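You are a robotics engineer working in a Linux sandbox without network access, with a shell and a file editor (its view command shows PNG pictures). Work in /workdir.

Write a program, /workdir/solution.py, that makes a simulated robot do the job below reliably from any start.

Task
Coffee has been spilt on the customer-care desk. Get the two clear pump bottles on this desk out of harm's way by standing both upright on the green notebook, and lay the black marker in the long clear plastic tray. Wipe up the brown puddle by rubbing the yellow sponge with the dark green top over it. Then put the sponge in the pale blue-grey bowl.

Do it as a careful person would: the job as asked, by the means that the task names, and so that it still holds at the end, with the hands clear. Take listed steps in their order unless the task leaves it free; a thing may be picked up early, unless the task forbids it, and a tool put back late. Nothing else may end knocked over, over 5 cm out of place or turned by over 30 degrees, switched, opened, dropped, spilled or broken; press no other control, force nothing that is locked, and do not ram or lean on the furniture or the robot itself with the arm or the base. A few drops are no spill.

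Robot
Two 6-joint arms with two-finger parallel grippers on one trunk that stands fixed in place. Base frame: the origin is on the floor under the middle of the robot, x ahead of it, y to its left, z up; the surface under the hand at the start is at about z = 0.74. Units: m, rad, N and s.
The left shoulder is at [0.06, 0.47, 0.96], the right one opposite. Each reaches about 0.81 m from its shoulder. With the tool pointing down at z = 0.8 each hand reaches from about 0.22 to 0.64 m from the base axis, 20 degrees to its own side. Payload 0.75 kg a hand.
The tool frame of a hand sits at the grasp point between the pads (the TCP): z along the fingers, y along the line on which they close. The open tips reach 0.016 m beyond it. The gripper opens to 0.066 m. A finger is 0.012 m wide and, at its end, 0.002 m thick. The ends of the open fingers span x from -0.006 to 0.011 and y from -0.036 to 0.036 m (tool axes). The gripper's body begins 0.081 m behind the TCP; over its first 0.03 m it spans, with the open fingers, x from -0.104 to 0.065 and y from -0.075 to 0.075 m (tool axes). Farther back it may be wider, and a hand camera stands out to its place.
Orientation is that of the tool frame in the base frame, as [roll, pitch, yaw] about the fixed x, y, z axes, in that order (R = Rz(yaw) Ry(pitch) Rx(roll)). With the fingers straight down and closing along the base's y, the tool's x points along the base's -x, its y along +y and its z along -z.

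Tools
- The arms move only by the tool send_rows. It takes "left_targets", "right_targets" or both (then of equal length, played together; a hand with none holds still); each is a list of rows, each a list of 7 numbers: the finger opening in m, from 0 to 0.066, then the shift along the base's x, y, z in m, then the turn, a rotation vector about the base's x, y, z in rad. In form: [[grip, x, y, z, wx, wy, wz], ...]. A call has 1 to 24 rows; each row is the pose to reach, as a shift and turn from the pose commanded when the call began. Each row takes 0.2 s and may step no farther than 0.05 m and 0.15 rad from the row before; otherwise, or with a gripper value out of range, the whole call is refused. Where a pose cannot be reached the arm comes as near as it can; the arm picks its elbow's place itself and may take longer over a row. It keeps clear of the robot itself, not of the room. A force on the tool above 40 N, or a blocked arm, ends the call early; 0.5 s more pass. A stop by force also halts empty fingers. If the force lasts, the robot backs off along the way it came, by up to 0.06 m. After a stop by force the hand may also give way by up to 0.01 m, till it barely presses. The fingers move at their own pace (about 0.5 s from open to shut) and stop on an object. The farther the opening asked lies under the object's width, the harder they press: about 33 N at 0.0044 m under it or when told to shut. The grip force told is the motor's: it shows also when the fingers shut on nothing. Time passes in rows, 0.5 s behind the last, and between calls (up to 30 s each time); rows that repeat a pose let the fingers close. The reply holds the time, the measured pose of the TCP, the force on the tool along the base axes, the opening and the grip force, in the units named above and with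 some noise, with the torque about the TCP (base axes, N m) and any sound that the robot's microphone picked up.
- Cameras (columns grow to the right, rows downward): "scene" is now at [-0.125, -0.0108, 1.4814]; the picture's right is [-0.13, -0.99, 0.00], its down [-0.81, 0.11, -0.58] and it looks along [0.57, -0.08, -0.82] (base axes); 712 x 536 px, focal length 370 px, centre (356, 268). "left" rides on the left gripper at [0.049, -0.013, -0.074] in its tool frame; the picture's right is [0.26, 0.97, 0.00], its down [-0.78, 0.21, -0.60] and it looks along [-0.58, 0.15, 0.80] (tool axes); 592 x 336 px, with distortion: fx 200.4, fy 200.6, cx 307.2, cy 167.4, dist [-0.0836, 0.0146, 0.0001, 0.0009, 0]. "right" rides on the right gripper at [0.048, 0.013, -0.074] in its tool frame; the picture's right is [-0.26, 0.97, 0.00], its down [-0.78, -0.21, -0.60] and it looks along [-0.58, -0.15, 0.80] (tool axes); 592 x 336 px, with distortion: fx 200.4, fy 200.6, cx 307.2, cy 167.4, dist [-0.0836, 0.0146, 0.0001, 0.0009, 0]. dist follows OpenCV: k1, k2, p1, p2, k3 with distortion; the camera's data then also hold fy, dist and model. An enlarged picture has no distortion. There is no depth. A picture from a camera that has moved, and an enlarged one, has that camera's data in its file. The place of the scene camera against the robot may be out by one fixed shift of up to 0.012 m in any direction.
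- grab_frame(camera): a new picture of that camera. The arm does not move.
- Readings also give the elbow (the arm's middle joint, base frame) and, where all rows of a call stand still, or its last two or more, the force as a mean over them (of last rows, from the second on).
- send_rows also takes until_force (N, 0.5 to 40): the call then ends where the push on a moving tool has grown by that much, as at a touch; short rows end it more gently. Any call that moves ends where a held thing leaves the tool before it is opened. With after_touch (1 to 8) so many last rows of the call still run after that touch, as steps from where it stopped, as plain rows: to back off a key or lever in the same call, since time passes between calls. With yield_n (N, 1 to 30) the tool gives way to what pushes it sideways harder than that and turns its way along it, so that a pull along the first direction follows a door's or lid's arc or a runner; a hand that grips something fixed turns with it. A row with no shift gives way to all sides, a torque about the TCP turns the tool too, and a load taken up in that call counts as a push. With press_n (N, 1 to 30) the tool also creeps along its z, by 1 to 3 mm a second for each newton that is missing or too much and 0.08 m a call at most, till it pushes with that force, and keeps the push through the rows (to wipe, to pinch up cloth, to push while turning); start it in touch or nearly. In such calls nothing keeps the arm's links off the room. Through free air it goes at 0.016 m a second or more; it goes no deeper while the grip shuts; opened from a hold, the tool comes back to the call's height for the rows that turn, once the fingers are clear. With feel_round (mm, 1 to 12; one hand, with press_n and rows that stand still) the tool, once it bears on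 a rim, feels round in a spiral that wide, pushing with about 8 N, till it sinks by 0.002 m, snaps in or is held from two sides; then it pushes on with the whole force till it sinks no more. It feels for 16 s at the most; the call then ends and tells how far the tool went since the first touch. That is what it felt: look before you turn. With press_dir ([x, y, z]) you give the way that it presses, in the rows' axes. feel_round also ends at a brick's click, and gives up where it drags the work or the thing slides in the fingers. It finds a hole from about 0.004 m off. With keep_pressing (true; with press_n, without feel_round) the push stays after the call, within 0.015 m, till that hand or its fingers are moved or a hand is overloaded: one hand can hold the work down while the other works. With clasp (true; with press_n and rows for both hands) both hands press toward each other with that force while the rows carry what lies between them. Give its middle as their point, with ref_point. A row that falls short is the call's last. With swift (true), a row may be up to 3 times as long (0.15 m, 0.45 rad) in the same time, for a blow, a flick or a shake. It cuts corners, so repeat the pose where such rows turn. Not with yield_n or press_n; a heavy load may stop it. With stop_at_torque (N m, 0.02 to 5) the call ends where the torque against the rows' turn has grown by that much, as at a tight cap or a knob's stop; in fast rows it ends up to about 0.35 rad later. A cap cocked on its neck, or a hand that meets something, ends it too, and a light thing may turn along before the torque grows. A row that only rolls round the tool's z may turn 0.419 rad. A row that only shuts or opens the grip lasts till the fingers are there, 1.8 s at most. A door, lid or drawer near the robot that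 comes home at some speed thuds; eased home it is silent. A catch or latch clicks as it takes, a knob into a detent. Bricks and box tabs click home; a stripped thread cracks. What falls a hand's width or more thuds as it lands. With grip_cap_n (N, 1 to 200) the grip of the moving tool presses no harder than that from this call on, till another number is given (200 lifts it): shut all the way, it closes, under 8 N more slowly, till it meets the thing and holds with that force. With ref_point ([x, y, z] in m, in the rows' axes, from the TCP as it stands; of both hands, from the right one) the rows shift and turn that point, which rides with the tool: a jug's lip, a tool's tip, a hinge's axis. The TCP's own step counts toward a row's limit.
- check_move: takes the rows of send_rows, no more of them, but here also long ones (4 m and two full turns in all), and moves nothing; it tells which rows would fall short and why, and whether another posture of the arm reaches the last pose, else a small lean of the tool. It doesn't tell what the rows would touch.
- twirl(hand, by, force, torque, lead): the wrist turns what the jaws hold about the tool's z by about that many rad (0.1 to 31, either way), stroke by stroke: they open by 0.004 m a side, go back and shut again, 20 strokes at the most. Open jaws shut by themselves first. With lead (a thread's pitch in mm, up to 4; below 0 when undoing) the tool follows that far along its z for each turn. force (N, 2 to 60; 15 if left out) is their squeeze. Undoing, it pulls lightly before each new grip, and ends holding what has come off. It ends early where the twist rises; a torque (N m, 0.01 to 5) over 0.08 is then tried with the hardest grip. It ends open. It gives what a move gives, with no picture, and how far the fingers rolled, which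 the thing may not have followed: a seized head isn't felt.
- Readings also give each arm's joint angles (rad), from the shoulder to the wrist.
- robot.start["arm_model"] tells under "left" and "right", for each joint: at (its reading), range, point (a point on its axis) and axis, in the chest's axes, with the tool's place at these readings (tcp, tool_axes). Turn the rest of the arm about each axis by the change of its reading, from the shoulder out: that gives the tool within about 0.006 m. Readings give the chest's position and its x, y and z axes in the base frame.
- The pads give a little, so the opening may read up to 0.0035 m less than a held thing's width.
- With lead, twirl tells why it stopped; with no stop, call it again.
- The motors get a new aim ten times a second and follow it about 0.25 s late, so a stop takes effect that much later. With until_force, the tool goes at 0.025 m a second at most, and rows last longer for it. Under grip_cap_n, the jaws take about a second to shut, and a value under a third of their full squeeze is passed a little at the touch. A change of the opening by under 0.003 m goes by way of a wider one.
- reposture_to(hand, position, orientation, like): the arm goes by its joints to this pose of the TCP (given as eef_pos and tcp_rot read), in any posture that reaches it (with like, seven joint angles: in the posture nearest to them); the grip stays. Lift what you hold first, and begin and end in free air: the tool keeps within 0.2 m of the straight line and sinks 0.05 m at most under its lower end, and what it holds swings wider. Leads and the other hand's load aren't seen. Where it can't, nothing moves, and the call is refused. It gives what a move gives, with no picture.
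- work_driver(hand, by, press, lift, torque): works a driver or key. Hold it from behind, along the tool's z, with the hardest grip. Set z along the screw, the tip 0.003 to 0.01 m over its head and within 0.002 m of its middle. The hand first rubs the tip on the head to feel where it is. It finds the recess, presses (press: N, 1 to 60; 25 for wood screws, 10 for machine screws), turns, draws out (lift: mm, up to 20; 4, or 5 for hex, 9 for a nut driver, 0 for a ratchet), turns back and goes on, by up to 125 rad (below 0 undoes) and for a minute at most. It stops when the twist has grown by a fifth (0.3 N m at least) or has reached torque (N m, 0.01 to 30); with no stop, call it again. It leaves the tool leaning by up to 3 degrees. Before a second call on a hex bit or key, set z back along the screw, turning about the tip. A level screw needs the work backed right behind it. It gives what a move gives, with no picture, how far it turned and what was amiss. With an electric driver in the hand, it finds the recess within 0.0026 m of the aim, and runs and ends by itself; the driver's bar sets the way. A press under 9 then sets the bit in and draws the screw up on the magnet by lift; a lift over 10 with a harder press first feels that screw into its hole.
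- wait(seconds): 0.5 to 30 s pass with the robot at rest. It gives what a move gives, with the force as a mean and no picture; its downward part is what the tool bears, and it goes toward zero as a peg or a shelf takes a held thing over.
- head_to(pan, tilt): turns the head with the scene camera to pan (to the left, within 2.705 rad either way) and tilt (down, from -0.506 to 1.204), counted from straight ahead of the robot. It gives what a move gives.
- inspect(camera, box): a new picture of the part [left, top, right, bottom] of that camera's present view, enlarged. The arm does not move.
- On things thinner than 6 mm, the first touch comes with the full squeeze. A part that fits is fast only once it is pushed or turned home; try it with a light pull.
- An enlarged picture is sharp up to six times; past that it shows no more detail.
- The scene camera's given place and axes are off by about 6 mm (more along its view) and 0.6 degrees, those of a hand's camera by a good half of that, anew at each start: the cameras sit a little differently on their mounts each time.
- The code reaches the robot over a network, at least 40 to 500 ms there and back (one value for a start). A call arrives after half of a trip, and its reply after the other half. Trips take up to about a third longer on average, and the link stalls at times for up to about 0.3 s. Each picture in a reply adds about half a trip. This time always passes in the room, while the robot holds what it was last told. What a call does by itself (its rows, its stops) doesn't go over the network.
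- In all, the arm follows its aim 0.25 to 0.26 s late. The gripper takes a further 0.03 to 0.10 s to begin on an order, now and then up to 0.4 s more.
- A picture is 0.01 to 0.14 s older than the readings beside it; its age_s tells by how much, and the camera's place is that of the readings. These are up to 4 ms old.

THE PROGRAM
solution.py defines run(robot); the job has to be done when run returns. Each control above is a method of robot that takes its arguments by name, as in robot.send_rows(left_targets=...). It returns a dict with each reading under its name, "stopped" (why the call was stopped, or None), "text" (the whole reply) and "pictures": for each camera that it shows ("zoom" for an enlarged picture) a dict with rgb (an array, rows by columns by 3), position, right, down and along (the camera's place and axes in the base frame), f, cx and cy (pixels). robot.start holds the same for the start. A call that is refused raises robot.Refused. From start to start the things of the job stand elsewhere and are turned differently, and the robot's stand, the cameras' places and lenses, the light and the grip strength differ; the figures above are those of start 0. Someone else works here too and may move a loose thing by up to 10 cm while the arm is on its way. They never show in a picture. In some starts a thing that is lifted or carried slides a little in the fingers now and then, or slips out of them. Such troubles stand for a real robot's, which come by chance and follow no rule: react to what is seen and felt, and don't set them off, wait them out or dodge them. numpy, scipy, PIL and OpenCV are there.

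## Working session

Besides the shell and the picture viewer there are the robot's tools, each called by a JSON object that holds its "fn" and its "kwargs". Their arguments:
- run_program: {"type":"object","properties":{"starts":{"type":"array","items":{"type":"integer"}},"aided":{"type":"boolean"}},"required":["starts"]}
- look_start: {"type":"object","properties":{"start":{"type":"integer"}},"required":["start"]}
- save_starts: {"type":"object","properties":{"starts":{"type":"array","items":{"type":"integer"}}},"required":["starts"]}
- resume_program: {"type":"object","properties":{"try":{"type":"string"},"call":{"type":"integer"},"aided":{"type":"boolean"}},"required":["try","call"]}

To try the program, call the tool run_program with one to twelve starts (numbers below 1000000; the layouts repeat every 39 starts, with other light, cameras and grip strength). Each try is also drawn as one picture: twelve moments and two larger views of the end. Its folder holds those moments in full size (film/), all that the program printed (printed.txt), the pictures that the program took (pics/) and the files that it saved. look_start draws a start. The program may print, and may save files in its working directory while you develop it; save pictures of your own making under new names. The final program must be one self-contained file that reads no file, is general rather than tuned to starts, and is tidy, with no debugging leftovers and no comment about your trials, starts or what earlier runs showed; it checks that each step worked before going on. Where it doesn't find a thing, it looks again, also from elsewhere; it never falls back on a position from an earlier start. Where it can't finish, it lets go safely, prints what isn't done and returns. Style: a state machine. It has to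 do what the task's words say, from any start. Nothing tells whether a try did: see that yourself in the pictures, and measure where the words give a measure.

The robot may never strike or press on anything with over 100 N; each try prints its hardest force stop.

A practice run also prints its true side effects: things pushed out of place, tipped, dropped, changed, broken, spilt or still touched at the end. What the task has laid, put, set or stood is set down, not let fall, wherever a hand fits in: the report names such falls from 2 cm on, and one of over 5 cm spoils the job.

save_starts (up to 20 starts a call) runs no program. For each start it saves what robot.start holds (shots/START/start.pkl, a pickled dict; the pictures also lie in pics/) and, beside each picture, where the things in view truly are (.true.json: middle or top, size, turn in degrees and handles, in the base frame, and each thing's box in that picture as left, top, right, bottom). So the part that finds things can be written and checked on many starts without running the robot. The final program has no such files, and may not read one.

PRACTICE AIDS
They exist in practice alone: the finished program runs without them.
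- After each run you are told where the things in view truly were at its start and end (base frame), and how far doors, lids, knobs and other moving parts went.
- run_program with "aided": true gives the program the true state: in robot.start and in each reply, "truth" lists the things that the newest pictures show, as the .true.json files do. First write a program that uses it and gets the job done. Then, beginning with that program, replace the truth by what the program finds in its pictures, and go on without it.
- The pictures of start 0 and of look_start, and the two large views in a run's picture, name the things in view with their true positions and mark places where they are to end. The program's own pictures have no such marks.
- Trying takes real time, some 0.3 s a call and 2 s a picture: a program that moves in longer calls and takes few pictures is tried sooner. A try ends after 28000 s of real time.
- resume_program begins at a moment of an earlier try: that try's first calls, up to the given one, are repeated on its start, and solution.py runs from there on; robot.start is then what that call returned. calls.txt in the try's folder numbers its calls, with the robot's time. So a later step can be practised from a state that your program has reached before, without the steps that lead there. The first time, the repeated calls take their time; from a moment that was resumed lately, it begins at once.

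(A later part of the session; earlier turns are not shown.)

```bash
cd /workdir; sed -n 520,945p solution.py
```

```text
    return found


def search(view, thing, centre, reach):
    """All separate matches of a thing on the desk, within reach of the centre."""
    image = thing.tint(view)
    guesses = scan(view, image, thing, at(centre, DESK + thing.height), (reach, reach, 0))
    return distinct(vetted(view, image, thing, refine(view, image, thing, guess, FLAT)) for guess in guesses)


def resight(view, thing, before, reach, others):
    """Where a thing is now: where it was, unless it shows clearly better within reach."""
    image = thing.tint(view)
    stays = vetted(view, image, thing, refine(view, image, thing, before, FLAT / 100)).score
    for seen in search(view, thing, before.place, reach):
        taken = any(apart(seen.place, other.place) < 0.045 for other in others if other is not before)
        if seen.score > max(stays + 0.12, 0.6 * thing.least) and not taken:
            half_turns = round(wrap(seen.heading - before.heading) / np.pi)
            return seen._replace(axes=turn(UP * np.pi * half_turns * (thing.period == np.pi)) @ seen.axes)
    return before._replace(score=stays)


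def foam_side(view, fit):
    """A match of the tipped sponge with its y toward the foam, scored down unless foam shows on top."""
    strips = np.array([[[x, y, 0.031] for x in np.linspace(-0.035, 0.035, 8)] for y in (-0.013, 0, 0.013)])
    right, middle, left = np.nan_to_num(view.sample(foam(view), fit.place + strips @ fit.axes.T)).mean(1)
    return Sighting(fit.place, turn(UP * np.pi * (right > left)) @ fit.axes, fit.score * middle)


def close_up(view, thing, centre, reach, give):
    """The best match of a thing near the camera, at any height and tilt, or None."""
    image = thing.tint(view)
    guesses = scan(view, image, thing, centre, reach) + [Sighting(centre, np.eye(3), 0)] * (not thing.period)
    fits = [refine(view, image, thing, guess, give) for guess in guesses]
    return max((fit for fit in fits if fit.score > 0.4), key=lambda fit: fit.score, default=None)


# ---------------------------------------------------------------- the cameras

def desk_grid(centre, reach, step):
    """Points on the desk, in a square about the centre."""
    offsets = np.arange(-reach, reach, step)
    return at(centre, DESK) + np.stack(np.meshgrid(offsets, offsets, [0.0]), -1)[:, :, 0]


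def puddle_in(view, centre, reach):
    """The desk points under the largest brown patch that has bare desk round it."""
    step = 0.002
    grid = desk_grid(centre, reach, step)
    wet = np.uint8(view.sample(brown(view), grid) > 0.5)
    bare = view.sample(view.rgb.min(2), grid) > 0.45 * view.bright
    count, labels = cv2.connectedComponents(cv2.morphologyEx(wet, cv2.MORPH_CLOSE, np.ones((3, 3))))
    areas = np.bincount(labels.ravel()) * step ** 2
    for label in sorted(range(1, count), key=lambda label: -areas[label]):
        if 0.0012 < areas[label] < 0.015:
            patch = np.uint8(labels == label)
            ring = cv2.dilate(patch, np.ones((11, 11))) > cv2.dilate(patch, np.ones((5, 5)))
            if bare[ring].mean() > 0.65 and cv2.erode(patch, np.ones((11, 11))).any():
                return grid[patch > 0]
    return None


class Eyes:
    """The cameras. What the head sees is shifted to agree with what a hand saw last."""

    TILES = np.array([[0.48, -0.22, 0.83], [0.48, 0.27, 0.83]])

    def __init__(self, robot):
        self.robot = robot
        self.shift = np.zeros(3)
        self.known = {thing.name: [] for thing in THINGS}
        self.mounts = {}
        self.pan = self.whole = None
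        self.sponge_tipped = False

    def __getitem__(self, thing):
        return self.known[thing.name][0]

    def __setitem__(self, thing, seen):
        self.known[thing.name][0] = seen

    def zoom(self, place, focal=1100):
        size = np.array(self.whole.rgb.shape[1::-1])
        half = size / 2 * self.whole.focal / focal
        middle = np.clip(self.whole.pixels(place), half, size - half)
        box = np.round(np.r_[middle - half, middle + half]).astype(int).tolist()
        return View(self.robot.inspect(camera="scene", box=box)["pictures"]["zoom"], self.shift)

    def look(self, pan):
        """Turn the head and take two enlarged views that cover the desk."""
        if pan != self.pan:
            self.robot.head_to(pan=pan, tilt=0.83)
            self.pan, self.whole = pan, View(self.robot.grab_frame(camera="scene")["pictures"]["scene"])
        return [(self.zoom(tile, 780), tile) for tile in self.TILES @ turn(UP * pan).T]

    def find(self, thing, tiles, least=0.0):
        """Search these views for a thing, first where it was; tell whether it is found."""
        count, known = 2 if thing is PUMP else 1, self.known[thing.name]
        found = distinct(resight(view, thing, seen, 0.02, known) for seen in known for view, _ in tiles)
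        found = [seen for seen in found if seen.score > 0.15 * thing.least or self.covered(thing, seen, tiles)]
        if sum(seen.score > 0.75 for seen in found) < count:
            least = max(least, thing.least, *(seen.score + 0.12 for seen in found[count - 1:]))
            found += [fit for view, tile in tiles for fit in search(view, thing, tile, 0.32)
                      if fit.score > least and not self.mistaken(thing, fit)]
        self.known[thing.name] = distinct(found)[:count]
        if thing is SPONGE:
            self.find_tipped_sponge(tiles)
        return len(self.known[thing.name]) == count

    def find_tipped_sponge(self, tiles):
        """Unless the sponge clearly lies flat, look whether it stands on its long edge."""
        self.sponge_tipped = False
        if all(seen.score < 0.9 for seen in self.known[SPONGE.name]):
            fits = distinct(foam_side(view, fit) for view, tile in tiles
                            for fit in search(view, TIPPED_SPONGE, tile, 0.32))
            if fits and fits[0].score > TIPPED_SPONGE.least:
                self.known[SPONGE.name], self.sponge_tipped = fits[:1], True

    def covered(self, thing, seen, tiles):
        """Bottles may hide the notebook's outline, and in the bowl the sponge may show only its foam."""
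        if thing is SPONGE and any(apart(seen.place, bowl.place) < 0.03 for bowl in self.known[BOWL.name]):
            inside = desk_grid(seen.place, 0.045, 0.005) + UP * BOWL.height
            return any((view.sample(yellow(view), inside) > 0.5).mean() > 0.04 for view, _ in tiles)
        return thing is NOTEBOOK and any(inset(seen, bottle.place) > 0 for bottle in self.known[PUMP.name])

    def mistaken(self, thing, seen):
        """A corner of the notebook looks much like the sponge's top."""
        return (thing is SPONGE and seen.score < 0.75
                and any(inset(notebook, seen.place) > 0 for notebook in self.known[NOTEBOOK.name]))

    def moved(self, thing, which=0, reach=0.125):
        """Look at a thing again; tell how far it has been moved."""
        known = self.known[thing.name]
        before = known[which]
        known[which] = resight(self.zoom(before.place), thing, before, reach, known)
        return apart(known[which].place, before.place)

    def disturbed(self, *things):
        return any(self.moved(thing, which) > 0.015
                   for thing in things for which in range(len(self.known[thing.name])))

    def stains(self, wet):
        """The desk points, at and round a puddle's place, that are still browner than the desk."""
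        view, grid = self.zoom(wet.mean(0)), desk_grid(wet.mean(0), 0.1, 0.002)
        tint, warm = (view.sample(cv2.GaussianBlur(view.ratio(0, k), (0, 0), 1.5), grid) for k in (2, 1))
        stained = (KDTree(wet).query(grid)[0] < 0.025) & (tint > 0.15) & (warm > 0.25 * tint)
        return grid[cv2.morphologyEx(np.uint8(stained), cv2.MORPH_OPEN, np.ones((2, 2))) > 0]

    def hand_view(self, arm):
        """A hand camera's view, its mount corrected by where the open fingers show."""
        view = View(self.robot.grab_frame(camera=arm.side)["pictures"][arm.side])
        score, mount = self.mounts.get(arm.side, (OPEN_FINGERS.least, np.zeros(3)))
        if arm.gap > OPEN - 0.001 and arm.pose.pitch > 1:
            fit = refine(view, dark(view), OPEN_FINGERS, Sighting(arm.place, arm.axes, 0),
                         np.array([0.005, 0.005, 0.005, 0, 0, 0]))
            if fit.score > score:
                mount = (arm.place - fit.place) @ arm.axes
                self.mounts[arm.side] = fit.score, mount
        view.eye = view.eye + arm.axes @ mount
        return view

    def peer(self, arm, thing, place, reach, give=LOOSE):
        return close_up(self.hand_view(arm), thing, place, reach, give)

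    def agree(self, thing, by_hand):
        """Shift the head's view of everything so that it sees this thing where the hand does."""
        def miss(seen):
            ray = seen.place - (self.whole.eye + self.shift)
            return by_hand - seen.place - ray * (by_hand[2] - seen.place[2]) / ray[2]

        change = miss(self[thing])
        if np.linalg.norm(change) > 0.012 and self.moved(thing, reach=0.05):
            change = miss(self[thing])
        if np.linalg.norm(self.shift + change) < 0.05:
            self.shift = self.shift + change
            for known in self.known.values():
                known[:] = [seen._replace(place=seen.place + change) for seen in known]


# ---------------------------------------------------------------- planning

# Balls (x, y, z, radius) that enclose the hand, in the tool's frame.
FINGER_BALLS = np.array([[0.003, 0.0, 0.012, 0.005], [0.004, 0.004, -0.015, 0.013],
                         [0.004, 0.008, -0.05, 0.022]])
BODY_BALLS = np.array([[0, -0.052, -0.1, 0.03], [0, 0, -0.1, 0.035], [0, 0.052, -0.1, 0.03],
                       [0.046, 0, -0.09, 0.024], [-0.07, 0, -0.115, 0.038],
                       [0, 0, -0.15, 0.04], [0, 0, -0.2, 0.042]])
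# Balls that enclose a held thing as low as it may hang, from the TCP: x along the heading, z up.
EMPTY = np.zeros((0, 4))
HELD_BOTTLE = np.array([[0, 0, z, 0.037] for z in (-0.145, -0.08, 0.01)])
HELD_MARKER = np.array([[x, 0, -0.011, 0.012] for x in np.linspace(-0.055, 0.055, 7)])
HELD_SPONGE = np.array([[x, y, -0.03, 0.016] for x in (-0.032, 0, 0.032) for y in (-0.017, 0.017)])
PLATE_EDGE = 0.185                # the robot's own base plate overhangs the desk up to here
PLATE = np.array([[PLATE_EDGE - 50, 0, 0.835, 50]])
FAR = 0.572                       # the farthest that a wrist goes from its shoulder with ease
LIFT = 0.67                       # the farthest from its shoulder that a hand lifts a bottle with ease


def posts(thing, seen):
    """Upright cylinders (x, y, top, radius) that enclose a thing."""
    length, width, top, radius = {"bottle": (0, 0, 0.975, 0.037), "bowl": (0, 0, 0.796, 0.078),
                                  "tray": (0.17, 0, 0.788, 0.032), "sponge": (0.036, 0, 0.772, 0.034),
                                  "marker": (0.1, 0, 0.762, 0.013),
                                  "notebook": (0.19, 0.135, 0.753, 0.014)}[thing.name]
    xs, ys = (np.linspace(-size / 2, size / 2, int(np.ceil(size / 0.025)) + 1) for size in (length, width))
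    return np.array([[*(seen.place + seen.axes @ [x, y, 0])[:2], top, radius] for x in xs for y in ys])


def clearance(arm, poses, obstacles, gap, held=EMPTY):
    """The least distance of the hand, its forearm and its load from the obstacles."""
    fingers = FINGER_BALLS + [0, gap / 2, 0, 0]
    hand, balls = np.vstack([fingers, fingers * [1, -1, 1, 1], BODY_BALLS]), []
    for pose in poses:
        wrist = arm.wrist(pose)
        forearm = arm.shoulder + wrist + np.outer([0.06, 0.12], UP * 0.25 - unit(wrist))
        balls += [np.c_[pose.place + hand[:, :3] @ arm.tool(pose).T, hand[:, 3]],
                  np.c_[forearm, [0.035, 0.035]],
                  np.c_[pose.place + held[:, :3] @ turn(UP * arm.heading(pose)).T, held[:, 3]]]
    balls = np.vstack(balls)[:, None]
    beside = np.linalg.norm(balls[..., :2] - obstacles[:, :2], axis=2) - obstacles[:, 3]
    above = balls[..., 2] - obstacles[:, 2]
    free = np.where((beside > 0) & (above > 0), np.hypot(beside, above), np.maximum(beside, above))
    return (free - balls[..., 3]).min()


def lack(value, wanted, scale):
    """A cost for having less than is wanted."""
    return (np.maximum(wanted - value, 0) / scale) ** 2


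def strain(arm, poses, obstacles, gap, held=EMPTY):
    """How awkward these poses are: near obstacles, the ends of the arm's range or an earlier setback."""
    stretches = [arm.stretch(pose) for pose in poses]
    cost = (lack(clearance(arm, poses, obstacles, gap, held), 0.022, 0.008) + lack(min(stretches), 0.16, 0.025)
            + lack(FAR - max(stretches), 0.025, 0.012) + lack(FAR - max(stretches), -0.008, 0.002))
    if poses[0].swing:
        q = np.array([arm.inverse(pose) for pose in poses])
        play = np.minimum(q - arm.limits[0], arm.limits[1] - q)
        cost += lack(abs(q[:, 4]).min(), arm.BENT, 0.08) + lack(play[:, 3:].min(), 0.3, 0.06)
    return cost + sum(abs(pose.pitch - poses[0].pitch) < 0.09 and apart(pose.place, poses[0].place) < 0.1
                      for pose in arm.setbacks)


def within_reach(arm, pose):
    while arm.stretch(pose) > 0.585 and apart(pose.place, arm.shoulder) > 0.2:
        pose = shifted(pose, -0.002 * level(bearing(pose.place - arm.shoulder)))
    return pose


def route(arm, goal, obstacles, held):
    """The lowest way to a pose that keeps clear of the obstacles."""
    start = arm.pose

    def raised(pose, height):
        return within_reach(arm, pose._replace(place=at(pose.place, max(pose.place[2], height))))

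    def room(poses):
        return clearance(arm, poses, obstacles, arm.gap, held)

    ways = [[raised(start, z), raised(goal, z)] for z in (DESK, 0.8, 0.825, 0.85, 0.9, 1.02)]
    enough = min(0.016, room(ways[3]) - 0.002)
    return max(ways, key=lambda way: min(room([way[0], *lined(way, 0.02)]), enough)) + [goal]


def inset(notebook, place):
    """How far inside the notebook's edge a place lies."""
    return (np.array([0.105, 0.0745]) - abs((place - notebook.place) @ notebook.axes)[..., :2]).min(-1)


def carry_way(arm, start, end, obstacles):
    """The cost and the corners of the best level way for a held bottle."""
    aside = np.cross(UP, level(bearing(end.place - start.place)))
    options = []
    for detour in (0, 0.06, -0.06, 0.12, -0.12, 0.18, -0.18):
        way = [start, start._replace(place=(start.place + end.place) / 2 + aside * detour), end]
        options.append((strain(arm, lined(way, 0.04), obstacles, 0.032, HELD_BOTTLE) + 8 * abs(detour), way))
        if options[-1][0] < 1:
            break
    return min(options, key=lambda option: option[0])


Haul = namedtuple("Haul", "cost arm pitch source spot")


def plan_haul(grips, source, spot, obstacles):
    """The best of these grips (arm, pitch) for taking a bottle by its collar to a spot.

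    Flat fingers are best, as they pass under the spout.
    """
    options = []
    for arm, pitch in grips:
        ends = [Pose(at(source, 0.915), pitch), Pose(at(spot, 0.925), pitch)]
        ends += [shifted(pose, -0.04 * arm.tool(pose)[:, 2]) for pose in ends]
        cost = (strain(arm, ends, obstacles, OPEN) + ((pitch - np.radians(10)) / 0.45) ** 2
                + lack(LIFT, apart(source, arm.shoulder), 0.035))
        options.append(Haul(cost, arm, pitch, source, spot))
    best = min(options, key=lambda haul: haul.cost)
    start, end = (Pose(at(place, 0.935), best.pitch) for place in (source, spot))
    return best._replace(cost=best.cost + 0.5 * carry_way(best.arm, start, end, obstacles)[0])


def spot_cost(notebook, spots, worked):
    """Bottles belong well inside the notebook and away from where the hand will work."""
    cost = lack(inset(notebook, spots), 0.06, 0.008) + lack(spots[..., 0] - PLATE_EDGE, 0.06, 0.006)
    for place in worked:
        cost = cost + lack(np.linalg.norm((spots - place)[..., :2], axis=-1), 0.17, 0.02)
    return cost


def with_bottles(obstacles, places):
    return np.vstack([obstacles] + [posts(PUMP, Sighting(place, np.eye(3), 1)) for place in places])


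def plan_bottles(arms, waiting, standing, notebook, obstacles, worked, grip=None):
    """The next haul, chosen so that the one after it goes well too; grip: of a bottle in hand."""
    grips = [(arm, pitch) for arm in arms for pitch in np.radians([20, 30, 42, 54, 66])]
    now = [grip] if grip else grips
    grid = np.array([[x, y, 0] for x in np.arange(-5, 6) * 0.012 for y in np.arange(-3, 4) * 0.012])
    spots = notebook.place + grid @ notebook.axes.T
    costs = spot_cost(notebook, spots, worked)
    if len(waiting) == 1:
        costs = costs + lack(np.linalg.norm((spots - standing[0])[:, :2], axis=1), 0.1, 0.008)
        hauls = [(plan_haul(now, waiting[0], spots[k], with_bottles(obstacles, standing)), costs[k])
                 for k in np.argsort(costs)[:16]]
    else:
        pairs = costs + costs[:, None] + lack(np.linalg.norm(spots - spots[:, None], axis=2), 0.1, 0.008)
        hauls = []
        for i, j in zip(*np.unravel_index(np.argsort(pairs, None)[:30], pairs.shape)):
            for first, second in [waiting] if grip else [waiting, waiting[::-1]]:
                later = plan_haul(grips, second, spots[j], with_bottles(obstacles, [spots[i]]))
                hauls.append((plan_haul(now, first, spots[i], with_bottles(obstacles, [second])),
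                              pairs[i, j] + min(later.cost, 40)))
    return min(hauls, key=lambda option: option[0].cost + option[1])[0]


# A part of a job with a gripped thing: where the hand has to be, and how it may face there.
Stage = namedtuple("Stage", "places headings obstacles gap held rolls", defaults=[EMPTY, (0.0,)])


def best_facing(arm, pitch, stage):
    """The cost and the pose, at the stage's first place, of the easiest way to face."""
    options = []
    for heading in stage.headings:
        for roll in stage.rolls:
            poses = [arm.facing(place, pitch, heading, roll) for place in stage.places]
            cost = strain(arm, poses, stage.obstacles, stage.gap, stage.held)
            options.append((cost + 0.2 * abs(poses[0].swing) + 25 * abs(roll), poses[0]))
    return min(options, key=lambda option: option[0])


def plan_grasp(arms, stages):
    """The arm, and its pose in the first stage, that suit all stages best."""
    options = []
    for arm in arms:
        for lean in np.radians([0, 10, 20, 30]):
            plans = [best_facing(arm, DOWN - lean, stage) for stage in stages]
            options.append((sum(cost for cost, _ in plans) + (lean / 0.25) ** 2, arm, plans[0][1]))
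    return min(options, key=lambda option: option[0])


def straddle(arm, top, side):
    """A way down over the sponge: the finger on this side goes first and nudges it under the gap."""
    heading, way = arm.heading(top), []
    for aside, height, lean in [(0.007, 0.012, 0.35), (0.007, -0.009, 0.35), (-0.008, -0.009, 0.35),
                                (-0.012, -0.009, 0.0), (-0.012, -0.021, 0.0)]:
        tip = (top.place + side * (OPEN / 2 + aside) * level(heading + np.pi / 2)
               + UP * (height + 0.009 * np.cos(top.pitch)))
        place = tip - arm.tool(top._replace(roll=-side * lean)) @ [0.003, side * OPEN / 2, TIP]
        way.append(arm.facing(place, top.pitch, heading, -side * lean))
    return way


def plan_tipping(arm, grip, fall, obstacles):
    """Where near this grip the hand best stands the sponge, so that it has room to fall this way."""
    lying = HELD_SPONGE - [0, 0, 0.014, 0]
    options = []
    for place in desk_grid(grip.place, 0.096, 0.012).reshape(-1, 3):
        stand = at(place, grip.place[2])
        poses = [arm.facing(spot, grip.pitch, arm.heading(grip))
                 for spot in (stand, stand + 0.055 * fall, (stand + grip.place) / 2)]
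        cost = strain(arm, poses[:2], obstacles, OPEN, lying) + strain(arm, poses[2:], obstacles, OPEN)
        options.append((cost + 20 * apart(stand, grip.place), poses[:2]))
    return min(options, key=lambda option: option[0])[1]


def plan_strokes(arm, middle, wet, obstacles, room):
    """Zigzag strokes that cover the wet points, cut short so as to leave other things this much room."""
    heading = arm.heading(middle)
    axes = turn(UP * heading)
    along, across, _ = ((wet - middle.place) @ axes).T

    def slack(pose):
        return min(clearance(arm, [pose], obstacles, arm.gap, HELD_SPONGE) - room, 0.58 - arm.stretch(pose))

    def nearest_free(place):
        for far in np.arange(0, 0.1, 0.005):
            pose = max((arm.facing(place + far * level(way), middle.pitch, heading) for way in ANY_WAY[::2]), key=slack)
            if slack(pose) > 0:
                return pose
        raise Setback("there is no room to wipe")

    strokes = []
    for lane in across.min() + np.ptp(across) / 2 + np.linspace(-0.5, 0.5, 5) * max(np.ptp(across), 0.05):
        covered = along[abs(across - lane) < abs(across - lane).min() + 0.02]
        half = max(np.ptp(covered) / 2 - 0.012, 0.025)
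        for end in (covered.min() + covered.max()) / 2 + np.array([half, -half]):
            strokes.append(nearest_free(middle.place + axes @ [end, lane, 0]))
    return [max(strokes, key=lambda pose: min(slack(pose) + room, 0.004))] + strokes


def unswept(arm, strokes, wet):
    """The wet points that the sponge does not pass over."""
    track = np.array([pose.place for pose in lined(strokes, 0.005)])
    offsets = abs((wet[:, None] - track) @ turn(UP * arm.heading(strokes[0])))
    return wet[(offsets[..., :2] > [0.04, 0.025]).any(2).all(1)]


def both_ways(seen):
    return [seen.heading, seen.heading + np.pi]


ANY_WAY = np.radians(np.arange(0, 360, 15))


# ---------------------------------------------------------------- the job
```

```bash
cd /workdir; sed -n 945,1410p solution.py
```

```text
BOTTLES, MARKING, WIPING, STOWING = GOALS = (
    "standing both bottles on the notebook", "laying the marker in the tray",
    "wiping up the puddle", "putting the sponge in the bowl")
TRIES = {BOTTLES: 8, MARKING: 6, WIPING: 8, STOWING: 6}
MOST_WIPES = 5
SQUEEZED = 0.046                  # the width of the gripped sponge
ON_COLLAR = 0.026                 # a narrower grip on a bottle holds only its pump
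SOUND_GRIPS = {PUMP.name: (0.007, 0.04), MARKER.name: (0.011, 0.025), SPONGE.name: (0.027, 0.064)}


class Job:
    """The state machine: each state does one step and returns the next state."""

    def __init__(self, robot):
        self.robot = robot
        self.arms = [Arm(robot, "left"), Arm(robot, "right")]
        self.eyes = Eyes(robot)
        self.goal, self.tries = BOTTLES, Counter()
        self.held = EMPTY
        self.grasp = self.collar = self.puddle = self.stains = self.unswept = None
        self.sag = 0.0
        self.wipes = 0

    def run(self):
        state = self.begin
        while state:
            try:
                state = state()
            except (Setback, self.robot.Refused) as trouble:
                print(f"Setback in {state.__name__}: {trouble}")
                self.tries["setbacks"] += 1
                if self.tries["setbacks"] > 16:
                    state = self.give_up
                else:
                    state = self.recover

    # ------------------------------------------------------------ helpers

    def obstacles(self, *but):
        return np.vstack([PLATE] + [posts(thing, seen) for thing in THINGS
                                    if not any(thing is other for other in but)
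                                    for seen in self.eyes.known[thing.name]])

    def travel(self, pose, *but):
        arm, obstacles = self.arm, self.obstacles(*but)
        if clearance(arm, [pose], obstacles, arm.gap, self.held) < -0.004:
            raise Setback("there is no room for the hand")
        arm.go(*route(arm, pose, obstacles, self.held), step=0.02 if len(self.held) else 0.035)

    def park(self):
        for arm in self.arms:
            if np.linalg.norm(arm.place - arm.rest.place) > 0.03:
                self.arm, arm.grip = arm, OPEN
                self.travel(arm.rest)

    def view_from_hands(self):
        """Views of the desk from above, for what the head cannot see."""
        tiles = []
        for arm in self.arms:
            self.arm = arm
            self.travel(Pose(arm.rest.place * [1.2, 0.45, 1], np.radians(50)))
            tiles.append((self.eyes.hand_view(arm), arm.place * [1.2, 0.6, 1]))
            self.park()
        return tiles

    def home_in(self, thing, place, reach):
        seen = self.eyes.peer(self.arm, thing, place, reach)
        if seen is None or self.eyes.mistaken(thing, seen):
            raise Setback(f"the hand does not see the {thing.name} where it was")
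        return seen

    def check_place(self, pose):
        if np.linalg.norm(self.arm.place - pose.place) > 0.008:
            raise Setback("the hand is held off its place")

    def check_grip(self, thing, gaps=None):
        narrowest, widest = gaps or SOUND_GRIPS[thing.name]
        if not narrowest < self.arm.gap < widest or not self.arm.gripping:
            raise Setback(f"the fingers do not hold the {thing.name} well")

    def let_go(self, opening, back):
        """Open the fingers and draw them back along their length."""
        arm = self.arm
        self.held, arm.load = EMPTY, 0.0
        arm.go(arm.pose, learn=False)
        arm.jaws(opening)
        arm.go(within_reach(arm, shifted(arm.pose, -back * arm.axes[:, 2])), step=0.012)

    # ------------------------------------------------------------ deciding

    def begin(self):
        for arm in self.arms:
            self.eyes.hand_view(arm)
            arm.anchor()
            arm.go(within_reach(arm, arm.pose._replace(place=at(arm.place, 1.08))), arm.rest)
        return self.survey

    def survey(self):
        """Find everything with the hands clear, if need be from several places."""
        self.park()
        missing, tiles = THINGS, []
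        for pan in (0.0, 0.35, -0.35):
            tiles += self.eyes.look(pan)
            missing = [thing for thing in missing if not self.eyes.find(thing, tiles)]
            if self.puddle is None:
                patches = [puddle_in(view, tile, 0.3) for view, tile in tiles]
                self.puddle = max((wet - self.eyes.shift for wet in patches if wet is not None),
                                  key=len, default=None)
            if not missing and self.puddle is not None:
                return self.decide
        tiles += self.view_from_hands()
        missing = [thing.name for thing in missing if not self.eyes.find(thing, tiles, 0.6)]
        if missing or self.puddle is None:
            self.tries["setbacks"] += 4
            raise Setback(f"not to be seen: {', '.join(missing) or 'puddle'}")
        return self.decide

    def decide(self):
        """Take up the first goal that is not met."""
        if self.bottles()[0]:
            self.goal, state = BOTTLES, self.fetch_bottle
        elif not self.marker_in_tray():
            self.goal, state = MARKING, self.fetch_marker
        elif self.needs_wiping():
            self.goal, state = WIPING, self.fetch_sponge
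        elif apart(self.eyes[SPONGE].place, self.eyes[BOWL].place) > 0.03:
            self.goal, state = STOWING, self.fetch_sponge
        else:
            return self.finish
        self.tries[self.goal] += 1
        return state if self.tries[self.goal] <= TRIES[self.goal] else self.give_up

    @property
    def wet(self):
        return self.puddle + self.eyes.shift

    def bottles(self, skip=0):
        """The collars of the bottles that wait on the desk and of those on the notebook."""
        waiting, standing = [], []
        for seen in self.eyes.known[PUMP.name][skip:]:
            ray = seen.place - self.eyes.whole.eye
            raised = seen.place + ray * NOTEBOOK.height / ray[2]
            if inset(self.eyes[NOTEBOOK], raised) > 0.025:
                standing.append(raised)
            else:
                waiting.append(seen.place)
        return waiting, standing

    def marker_in_tray(self):
        marker, tray = self.eyes[MARKER], self.eyes[TRAY]
        along, across, _ = abs((marker.place - tray.place) @ tray.axes)
        return along < 0.06 and across < 0.022 and abs(wrap(marker.heading - tray.heading, np.pi)) < 0.35

    def needs_wiping(self):
        """Look for stains; where the bowl may hide some, go by where the sponge has been."""
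        if self.wipes:
            hidden = apart((self.unswept + self.eyes.shift).T, self.eyes[BOWL].place) < 0.12
            self.stains = np.vstack([self.eyes.stains(self.wet) - self.eyes.shift, self.unswept[hidden]])
        return self.wipes == 0 or (len(self.stains) > 12 and self.wipes < MOST_WIPES)

    def recover(self):
        """Set down whatever is held, right where it is, and draw the hand back."""
        arm = self.arm
        arm.setbacks.append(arm.pose)
        arm.anchor()
        if self.held is HELD_BOTTLE and arm.gripping:
            return self.stand_bottle()
        if len(self.held) and arm.gripping:
            arm.lower(arm.pose, self.grasp.place[2] - 0.012, give=0.008)
            if self.held is HELD_SPONGE:
                return self.shed_sponge()
        self.let_go(max(arm.grip, min(arm.gap + 0.035, OPEN)), 0.07 if arm.place[2] < 1 else 0)
        return self.survey

    def give_up(self):
        for step in (self.recover, self.park):
            with suppress(Setback, self.robot.Refused):
                step()
        print("Not done:", "; ".join(GOALS[GOALS.index(self.goal):]))

    def finish(self):
        print(f"Not done: {WIPING}" if len(self.stains) > 12 else "The job is done.")

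    # ------------------------------------------------------------ the bottles

    def plan_haul(self, waiting, standing, grip=None):
        return plan_bottles(self.arms, waiting, standing, self.eyes[NOTEBOOK], self.obstacles(PUMP, NOTEBOOK),
                            [self.wet.mean(0), self.eyes[SPONGE].place], grip)

    def fetch_bottle(self):
        """Close in on a bottle's collar, guided by the hand's camera, and grip it."""
        haul = self.plan_haul(*self.bottles())
        arm = self.arm = haul.arm
        self.eyes.known[PUMP.name].sort(key=lambda seen: apart(seen.place, haul.source))

        def before(collar, back):
            outward = level(bearing(collar - arm.shoulder))
            return Pose(collar + UP * 0.004 - outward * (back + 0.001), haul.pitch)

        self.travel(within_reach(arm, shifted(before(haul.source, 0.085), UP * 0.085)))
        if self.eyes.disturbed(PUMP):
            return self.survey
        arm.go(shifted(before(haul.source, 0.075), UP * 0.02))
        arm.go(before(haul.source, 0.06), step=0.012)
        collar = self.home_in(PUMP, haul.source, (0.036, 0.036, 0.021)).place
        for back in (0.025, 0, 0, 0):
            arm.settle(before(collar, back), 0.004 if back else 0.002)
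            collar = self.home_in(PUMP, collar, (0.015, 0.015, 0.009)).place
            if np.linalg.norm(arm.place - before(collar, 0).place) < 0.003:
                break
        self.eyes.agree(PUMP, collar)
        self.grasp, self.collar, self.sag = arm.pose, collar - arm.place, 0.0
        arm.jaws(0.0)
        self.check_grip(PUMP, (ON_COLLAR, 0.037))
        self.held, arm.load = HELD_BOTTLE, 3.0
        return self.carry_bottle

    def watch_bottle(self):
        """See how far the bottle has sunk in the fingers; their gap tells whether they are still on its collar."""
        arm = self.arm
        self.check_grip(PUMP)
        least, most = (0.0, 0.02) if arm.gap > ON_COLLAR else (0.015, 0.05)
        seen = self.eyes.peer(arm, PUMP, arm.place + self.collar - UP * (least + most) / 2, (0.009, 0.009, 0.018))
        sag = (arm.place + self.collar - seen.place)[2] if seen else np.inf
        self.sag = max(sag, least) if sag < most else max(self.sag, 2 * least)

    def bear_bottle(self, place, lift=0.029):
        """Take the bottle to a place, its foot kept just higher than the notebook or at another lift."""
        arm = self.arm
        for _ in range(4):
            sag, height = self.sag, self.grasp.place[2] + lift + self.sag
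            way = [self.grasp._replace(place=at(corner, height)) for corner in (arm.place, place)]
            with suppress(Halt):
                arm.go(*way, step=0.01, learn=lift > NOTEBOOK.height)
            self.watch_bottle()
            if self.sag < sag + 0.005 and apart(arm.place, place) < 0.01:
                break

    def carry_bottle(self):
        """Carry the bottle in short legs, as it may slide, till it hangs over the notebook.

        Far out, the shoulder is too weak to raise it, so there it is first skimmed inward.
        """
        arm = self.arm
        outward, excess = level(arm.heading(self.grasp)), apart(arm.place, arm.shoulder) - LIFT
        for inward in np.arange(0.02, excess + 0.02, 0.02):
            self.bear_bottle(self.grasp.place - outward * inward, 0.009)
        self.bear_bottle(arm.place)
        self.eyes.moved(PUMP, 1)
        self.eyes.moved(NOTEBOOK)
        for _ in range(3):
            waiting, standing = self.bottles(skip=1)
            spot = self.plan_haul([arm.place] + waiting, standing, (arm, self.grasp.pitch)).spot
            start, end = (self.grasp._replace(place=at(place, arm.place[2])) for place in (arm.place, spot))
            _, way = carry_way(arm, start, end, with_bottles(self.obstacles(PUMP, NOTEBOOK), waiting + standing))
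            for pose in lined(way, 0.045):
                self.bear_bottle(pose.place)
            if not self.eyes.moved(NOTEBOOK):
                break
        return self.stand_bottle

    def stand_bottle(self):
        """Set the bottle down, taking care not to work its pump if it has come to hang by that."""
        arm = self.arm
        standing = self.grasp.place[2] + self.sag + NOTEBOOK.height * (inset(self.eyes[NOTEBOOK], arm.place) > 0)
        arm.lower(self.grasp._replace(place=at(arm.place, min(arm.place[2], standing + 0.012))),
                  standing - (0.02 if arm.gap > ON_COLLAR else 0.005), give=0.003)
        self.eyes[PUMP] = self.eyes[PUMP]._replace(place=arm.place + self.collar)
        self.let_go(OPEN, 0.08)
        return self.survey

    # ------------------------------------------------------------ the marker

    def over_tray(self):
        tray = self.eyes[TRAY]
        return Stage([at(tray.place, 0.825)], both_ways(tray), self.obstacles(MARKER, TRAY), 0.02,
                     rolls=np.radians([0, 12, -12, 20, -20, 28, -28]))

    def fetch_marker(self):
        """Grip the marker by its middle, with the fingertips just off the desk."""
        marker = self.eyes[MARKER]
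        pick = Stage([at(marker.place, z) for z in (0.76, 0.83)], both_ways(marker), self.obstacles(MARKER), 0.04)
        _, arm, pose = plan_grasp(self.arms, [pick, self.over_tray()])
        self.arm, arm.grip, heading = arm, 0.04, arm.heading(pose)
        self.travel(arm.facing(at(marker.place, 0.85) - 0.02 * level(heading), pose.pitch, heading))
        if self.eyes.disturbed(BOWL, TRAY):
            return self.survey
        seen = self.home_in(MARKER, marker.place, (0.04, 0.04, 0))
        for height in (0.815, 0.79):
            heading += wrap(seen.heading - heading, np.pi)
            arm.settle(arm.facing(at(seen.place, height), pose.pitch, heading), 0.004)
            seen = self.home_in(MARKER, seen.place, (0.015, 0.015, 0))
        self.eyes.agree(MARKER, at(seen.place, marker.place[2]))
        arm.lower(arm.facing(seen.place + UP * 0.02, pose.pitch, heading), 0.735, give=0.003)
        self.grasp = arm.pose
        arm.jaws(0.0)
        self.check_grip(MARKER)
        self.held = HELD_MARKER
        return self.lay_marker

    def bring(self, thing, vessel, stage):
        """Take a held thing over a vessel, following the vessel if it is moved."""
        self.eyes.moved(vessel)
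        for _ in range(3):
            _, pose = best_facing(self.arm, self.grasp.pitch, stage())
            self.travel(pose, thing)
            self.check_grip(thing)
            if not self.eyes.moved(vessel):
                break
        return pose

    def lay_marker(self):
        """Lower the marker as deep into the tray as the fingers can still open."""
        arm, desk = self.arm, self.grasp.place[2]
        arm.go(shifted(arm.pose, UP * 0.02), step=0.01)
        pose = self.bring(MARKER, TRAY, self.over_tray)
        arm.settle(pose._replace(place=at(pose.place, desk + 0.055)))
        arm.lower(pose._replace(place=at(pose.place, desk + 0.038)), desk + 0.016 + 0.015 * abs(pose.roll))
        opening = arm.gap + 0.0055
        for _ in range(4):
            arm.jaws(opening)
            if arm.gap > opening - 0.0025 or arm.squeeze < 2:
                break
            arm.go(shifted(arm.pose, UP * 0.004), learn=False)
        self.eyes[MARKER] = self.eyes[TRAY]
        self.let_go(opening, 0.07)
        return self.survey

    # ------------------------------------------------------------ the sponge

    def over_puddle(self):
        places = [at(self.wet.mean(0) + 0.025 * level(way), 0.766) for way in ANY_WAY[::4]]
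        return Stage(places, ANY_WAY, self.obstacles(SPONGE, NOTEBOOK), SQUEEZED, HELD_SPONGE)

    def over_bowl(self):
        places = [at(self.eyes[BOWL].place, z) for z in (0.86, 0.772)]
        return Stage(places, ANY_WAY, self.obstacles(SPONGE, BOWL), OPEN)

    def fetch_sponge(self):
        """Work the open fingers over the sponge, which only just fits between them."""
        if self.eyes.sponge_tipped:
            return self.right_sponge
        sponge = self.eyes[SPONGE]
        pick = Stage([at(sponge.place, z) for z in (0.768, 0.83)], both_ways(sponge),
                     self.obstacles(SPONGE, NOTEBOOK), OPEN)
        _, arm, pose = plan_grasp(self.arms, [pick, self.over_bowl()] + [self.over_puddle()] * (self.goal == WIPING))
        self.arm, heading = arm, arm.heading(pose)
        self.travel(arm.facing(at(sponge.place, 0.86) - 0.01 * level(heading), pose.pitch, heading))
        if self.eyes.disturbed(BOWL):
            return self.survey
        seen = self.home_in(SPONGE, sponge.place, (0.04, 0.04, 0))
        for height in (0.045, 0.03):
            heading += wrap(seen.heading - heading, np.pi)
            arm.settle(arm.facing(seen.place + UP * height, pose.pitch, heading), 0.004)
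            seen = self.home_in(SPONGE, seen.place, (0.016, 0.016, 0))
        self.eyes.agree(SPONGE, at(seen.place, sponge.place[2]))
        top = arm.facing(at(seen.place, (seen.place[2] + 2 * sponge.place[2]) / 3), pose.pitch,
                         heading + wrap(seen.heading - heading, np.pi))
        way = min((straddle(arm, top, side) for side in (1, -1)),
                  key=lambda way: strain(arm, way, pick.obstacles, OPEN))
        arm.settle(way[0])
        self.check_place(way[0])
        arm.go(*way[1:3], step=0.005, learn=False)
        self.check_place(way[2])
        seen = self.eyes.peer(arm, SPONGE, top.place, (0.016, 0.016, 0.008), TUMBLING)
        if seen and seen.score > 0.6 and abs(seen.axes[2, 1]) > 0.25:
            raise Setback("the sponge is tipping")
        arm.go(*way[3:], step=0.005, learn=False)
        return self.lift_sponge

    def lift_sponge(self):
        """Grip the sponge and raise it; if the fingers close too far, they hold it askew.

        A strong gripper closes farther too, so each further try is judged more mildly.
        """
        arm = self.arm
        self.grasp, self.held = arm.pose, HELD_SPONGE
        narrowest, widest = SOUND_GRIPS[SPONGE.name]
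        gaps = max(SQUEEZED - 0.006 - 0.002 * self.tries[self.goal], narrowest), widest
        arm.jaws(0.0, GENTLE)
        self.check_grip(SPONGE, gaps)
        arm.go(shifted(arm.pose, UP * 0.025), step=0.01)
        gap = OPEN
        while arm.gap < gap - 0.001:
            gap = arm.gap
            arm.jaws(0.0, GENTLE)
            self.check_grip(SPONGE, gaps)
        return self.wipe if self.goal == WIPING else self.stow_sponge

    def right_sponge(self):
        """Shift a sponge that stands on its edge to where there is room, and tip it back on its foam."""
        sponge = self.eyes[SPONGE]
        pick = Stage([at(sponge.place, z) for z in (0.8, 0.88)], both_ways(sponge), self.obstacles(SPONGE), OPEN)
        _, arm, pose = plan_grasp(self.arms, [pick])
        self.arm, heading = arm, arm.heading(pose)
        self.travel(shifted(pose, UP * 0.08))
        seen = self.home_in(TIPPED_SPONGE, sponge.place, (0.04, 0.04, 0))
        grip = arm.facing(at(seen.place, 0.8), pose.pitch, heading + wrap(seen.heading - heading, np.pi))
        stand, beyond = plan_tipping(arm, grip, sponge.axes[:, 1], pick.obstacles)
        arm.settle(shifted(grip, UP * 0.04), 0.004)
        arm.go(grip, step=0.01)
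        arm.jaws(0.0, GENTLE)
        self.check_grip(SPONGE, (0.015, 0.035))
        arm.go(shifted(grip, UP * 0.005), shifted(stand, UP * 0.005), stand, step=0.008)
        arm.jaws(OPEN)
        arm.go(shifted(stand, UP * 0.006), shifted(beyond, UP * 0.006), step=0.005)
        return self.survey

    def wipe(self):
        """Press the sponge on the desk and rub it to and fro over all that is wet.

        What stands in the way is spared at first, and nudged a little more in each further pass.
        """
        arm, desk = self.arm, self.grasp.place[2]
        wet = self.stains + self.eyes.shift if self.wipes else self.wet
        _, pose = best_facing(arm, self.grasp.pitch, self.over_puddle())
        middle = arm.facing(at(self.wet.mean(0), desk), pose.pitch, arm.heading(pose))
        strokes = plan_strokes(arm, middle, wet, self.obstacles(SPONGE), 0.004 - 0.007 * self.wipes)
        self.travel(shifted(strokes[0], UP * 0.025), SPONGE)
        arm.lower(shifted(strokes[0], UP * 0.012), desk - 0.018, give=0.003)
        self.check_grip(SPONGE)
        press = UP * (arm.place[2] - 0.005 - desk)
        arm.go(*[shifted(pose, press) for pose in strokes], step=0.01, learn=False)
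        arm.go(shifted(arm.pose, UP * 0.025), step=0.01, learn=False)
        self.check_grip(SPONGE)
        self.unswept = unswept(arm, strokes, wet) - self.eyes.shift
        self.wipes += 1
        return self.stow_sponge

    def stow_sponge(self):
        """Take the sponge over the bowl and, if the desk is clean, set it down inside."""
        desk = self.grasp.place[2]
        pose = self.bring(SPONGE, BOWL, self.over_bowl)
        if self.needs_wiping():
            return self.wipe
        self.goal = STOWING
        self.arm.lower(pose._replace(place=at(pose.place, desk + 0.02)), desk - 0.012, give=0.003)
        self.eyes[SPONGE] = self.eyes[BOWL]
        return self.shed_sponge

    def shed_sponge(self):
        """Rock the open fingers off the sponge; while it clings, put it back, squeeze it and try again."""
        arm, low = self.arm, self.arm.pose
        rocking = [shifted(low, UP * 0.006 * k)._replace(roll=0.2 * (-1) ** k) for k in range(1, 8)]
        above = within_reach(arm, shifted(low, 0.045 * arm.axes[:, 2] / arm.axes[2, 2]))
        self.held, loose = EMPTY, False
        for attempt in range(8):
            if attempt:
                arm.lower(shifted(low, UP * 0.025), low.place[2])
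                if arm.place[2] < low.place[2] + 0.012:
                    arm.jaws(SQUEEZED)
                    loose = not arm.gripping
            arm.jaws(OPEN)
            arm.go(*[pose for pose in rocking if pose.place[2] > arm.place[2]], above, step=0.012)
            seen = self.eyes.peer(arm, SPONGE, low.place + UP * 0.02, (0.024, 0.024, 0.024), TUMBLING)
            if loose or (seen and abs(wrap(seen.heading - arm.heading(low), np.pi)) < 0.5
                         and seen.place[2] + 0.032 * abs(seen.axes[2, 1]) < arm.place[2] - TIP - 0.009):
                break
        arm.go(within_reach(arm, shifted(above, UP * 0.035)), step=0.012)
        return self.survey


def run(robot):
    Job(robot).run()
```

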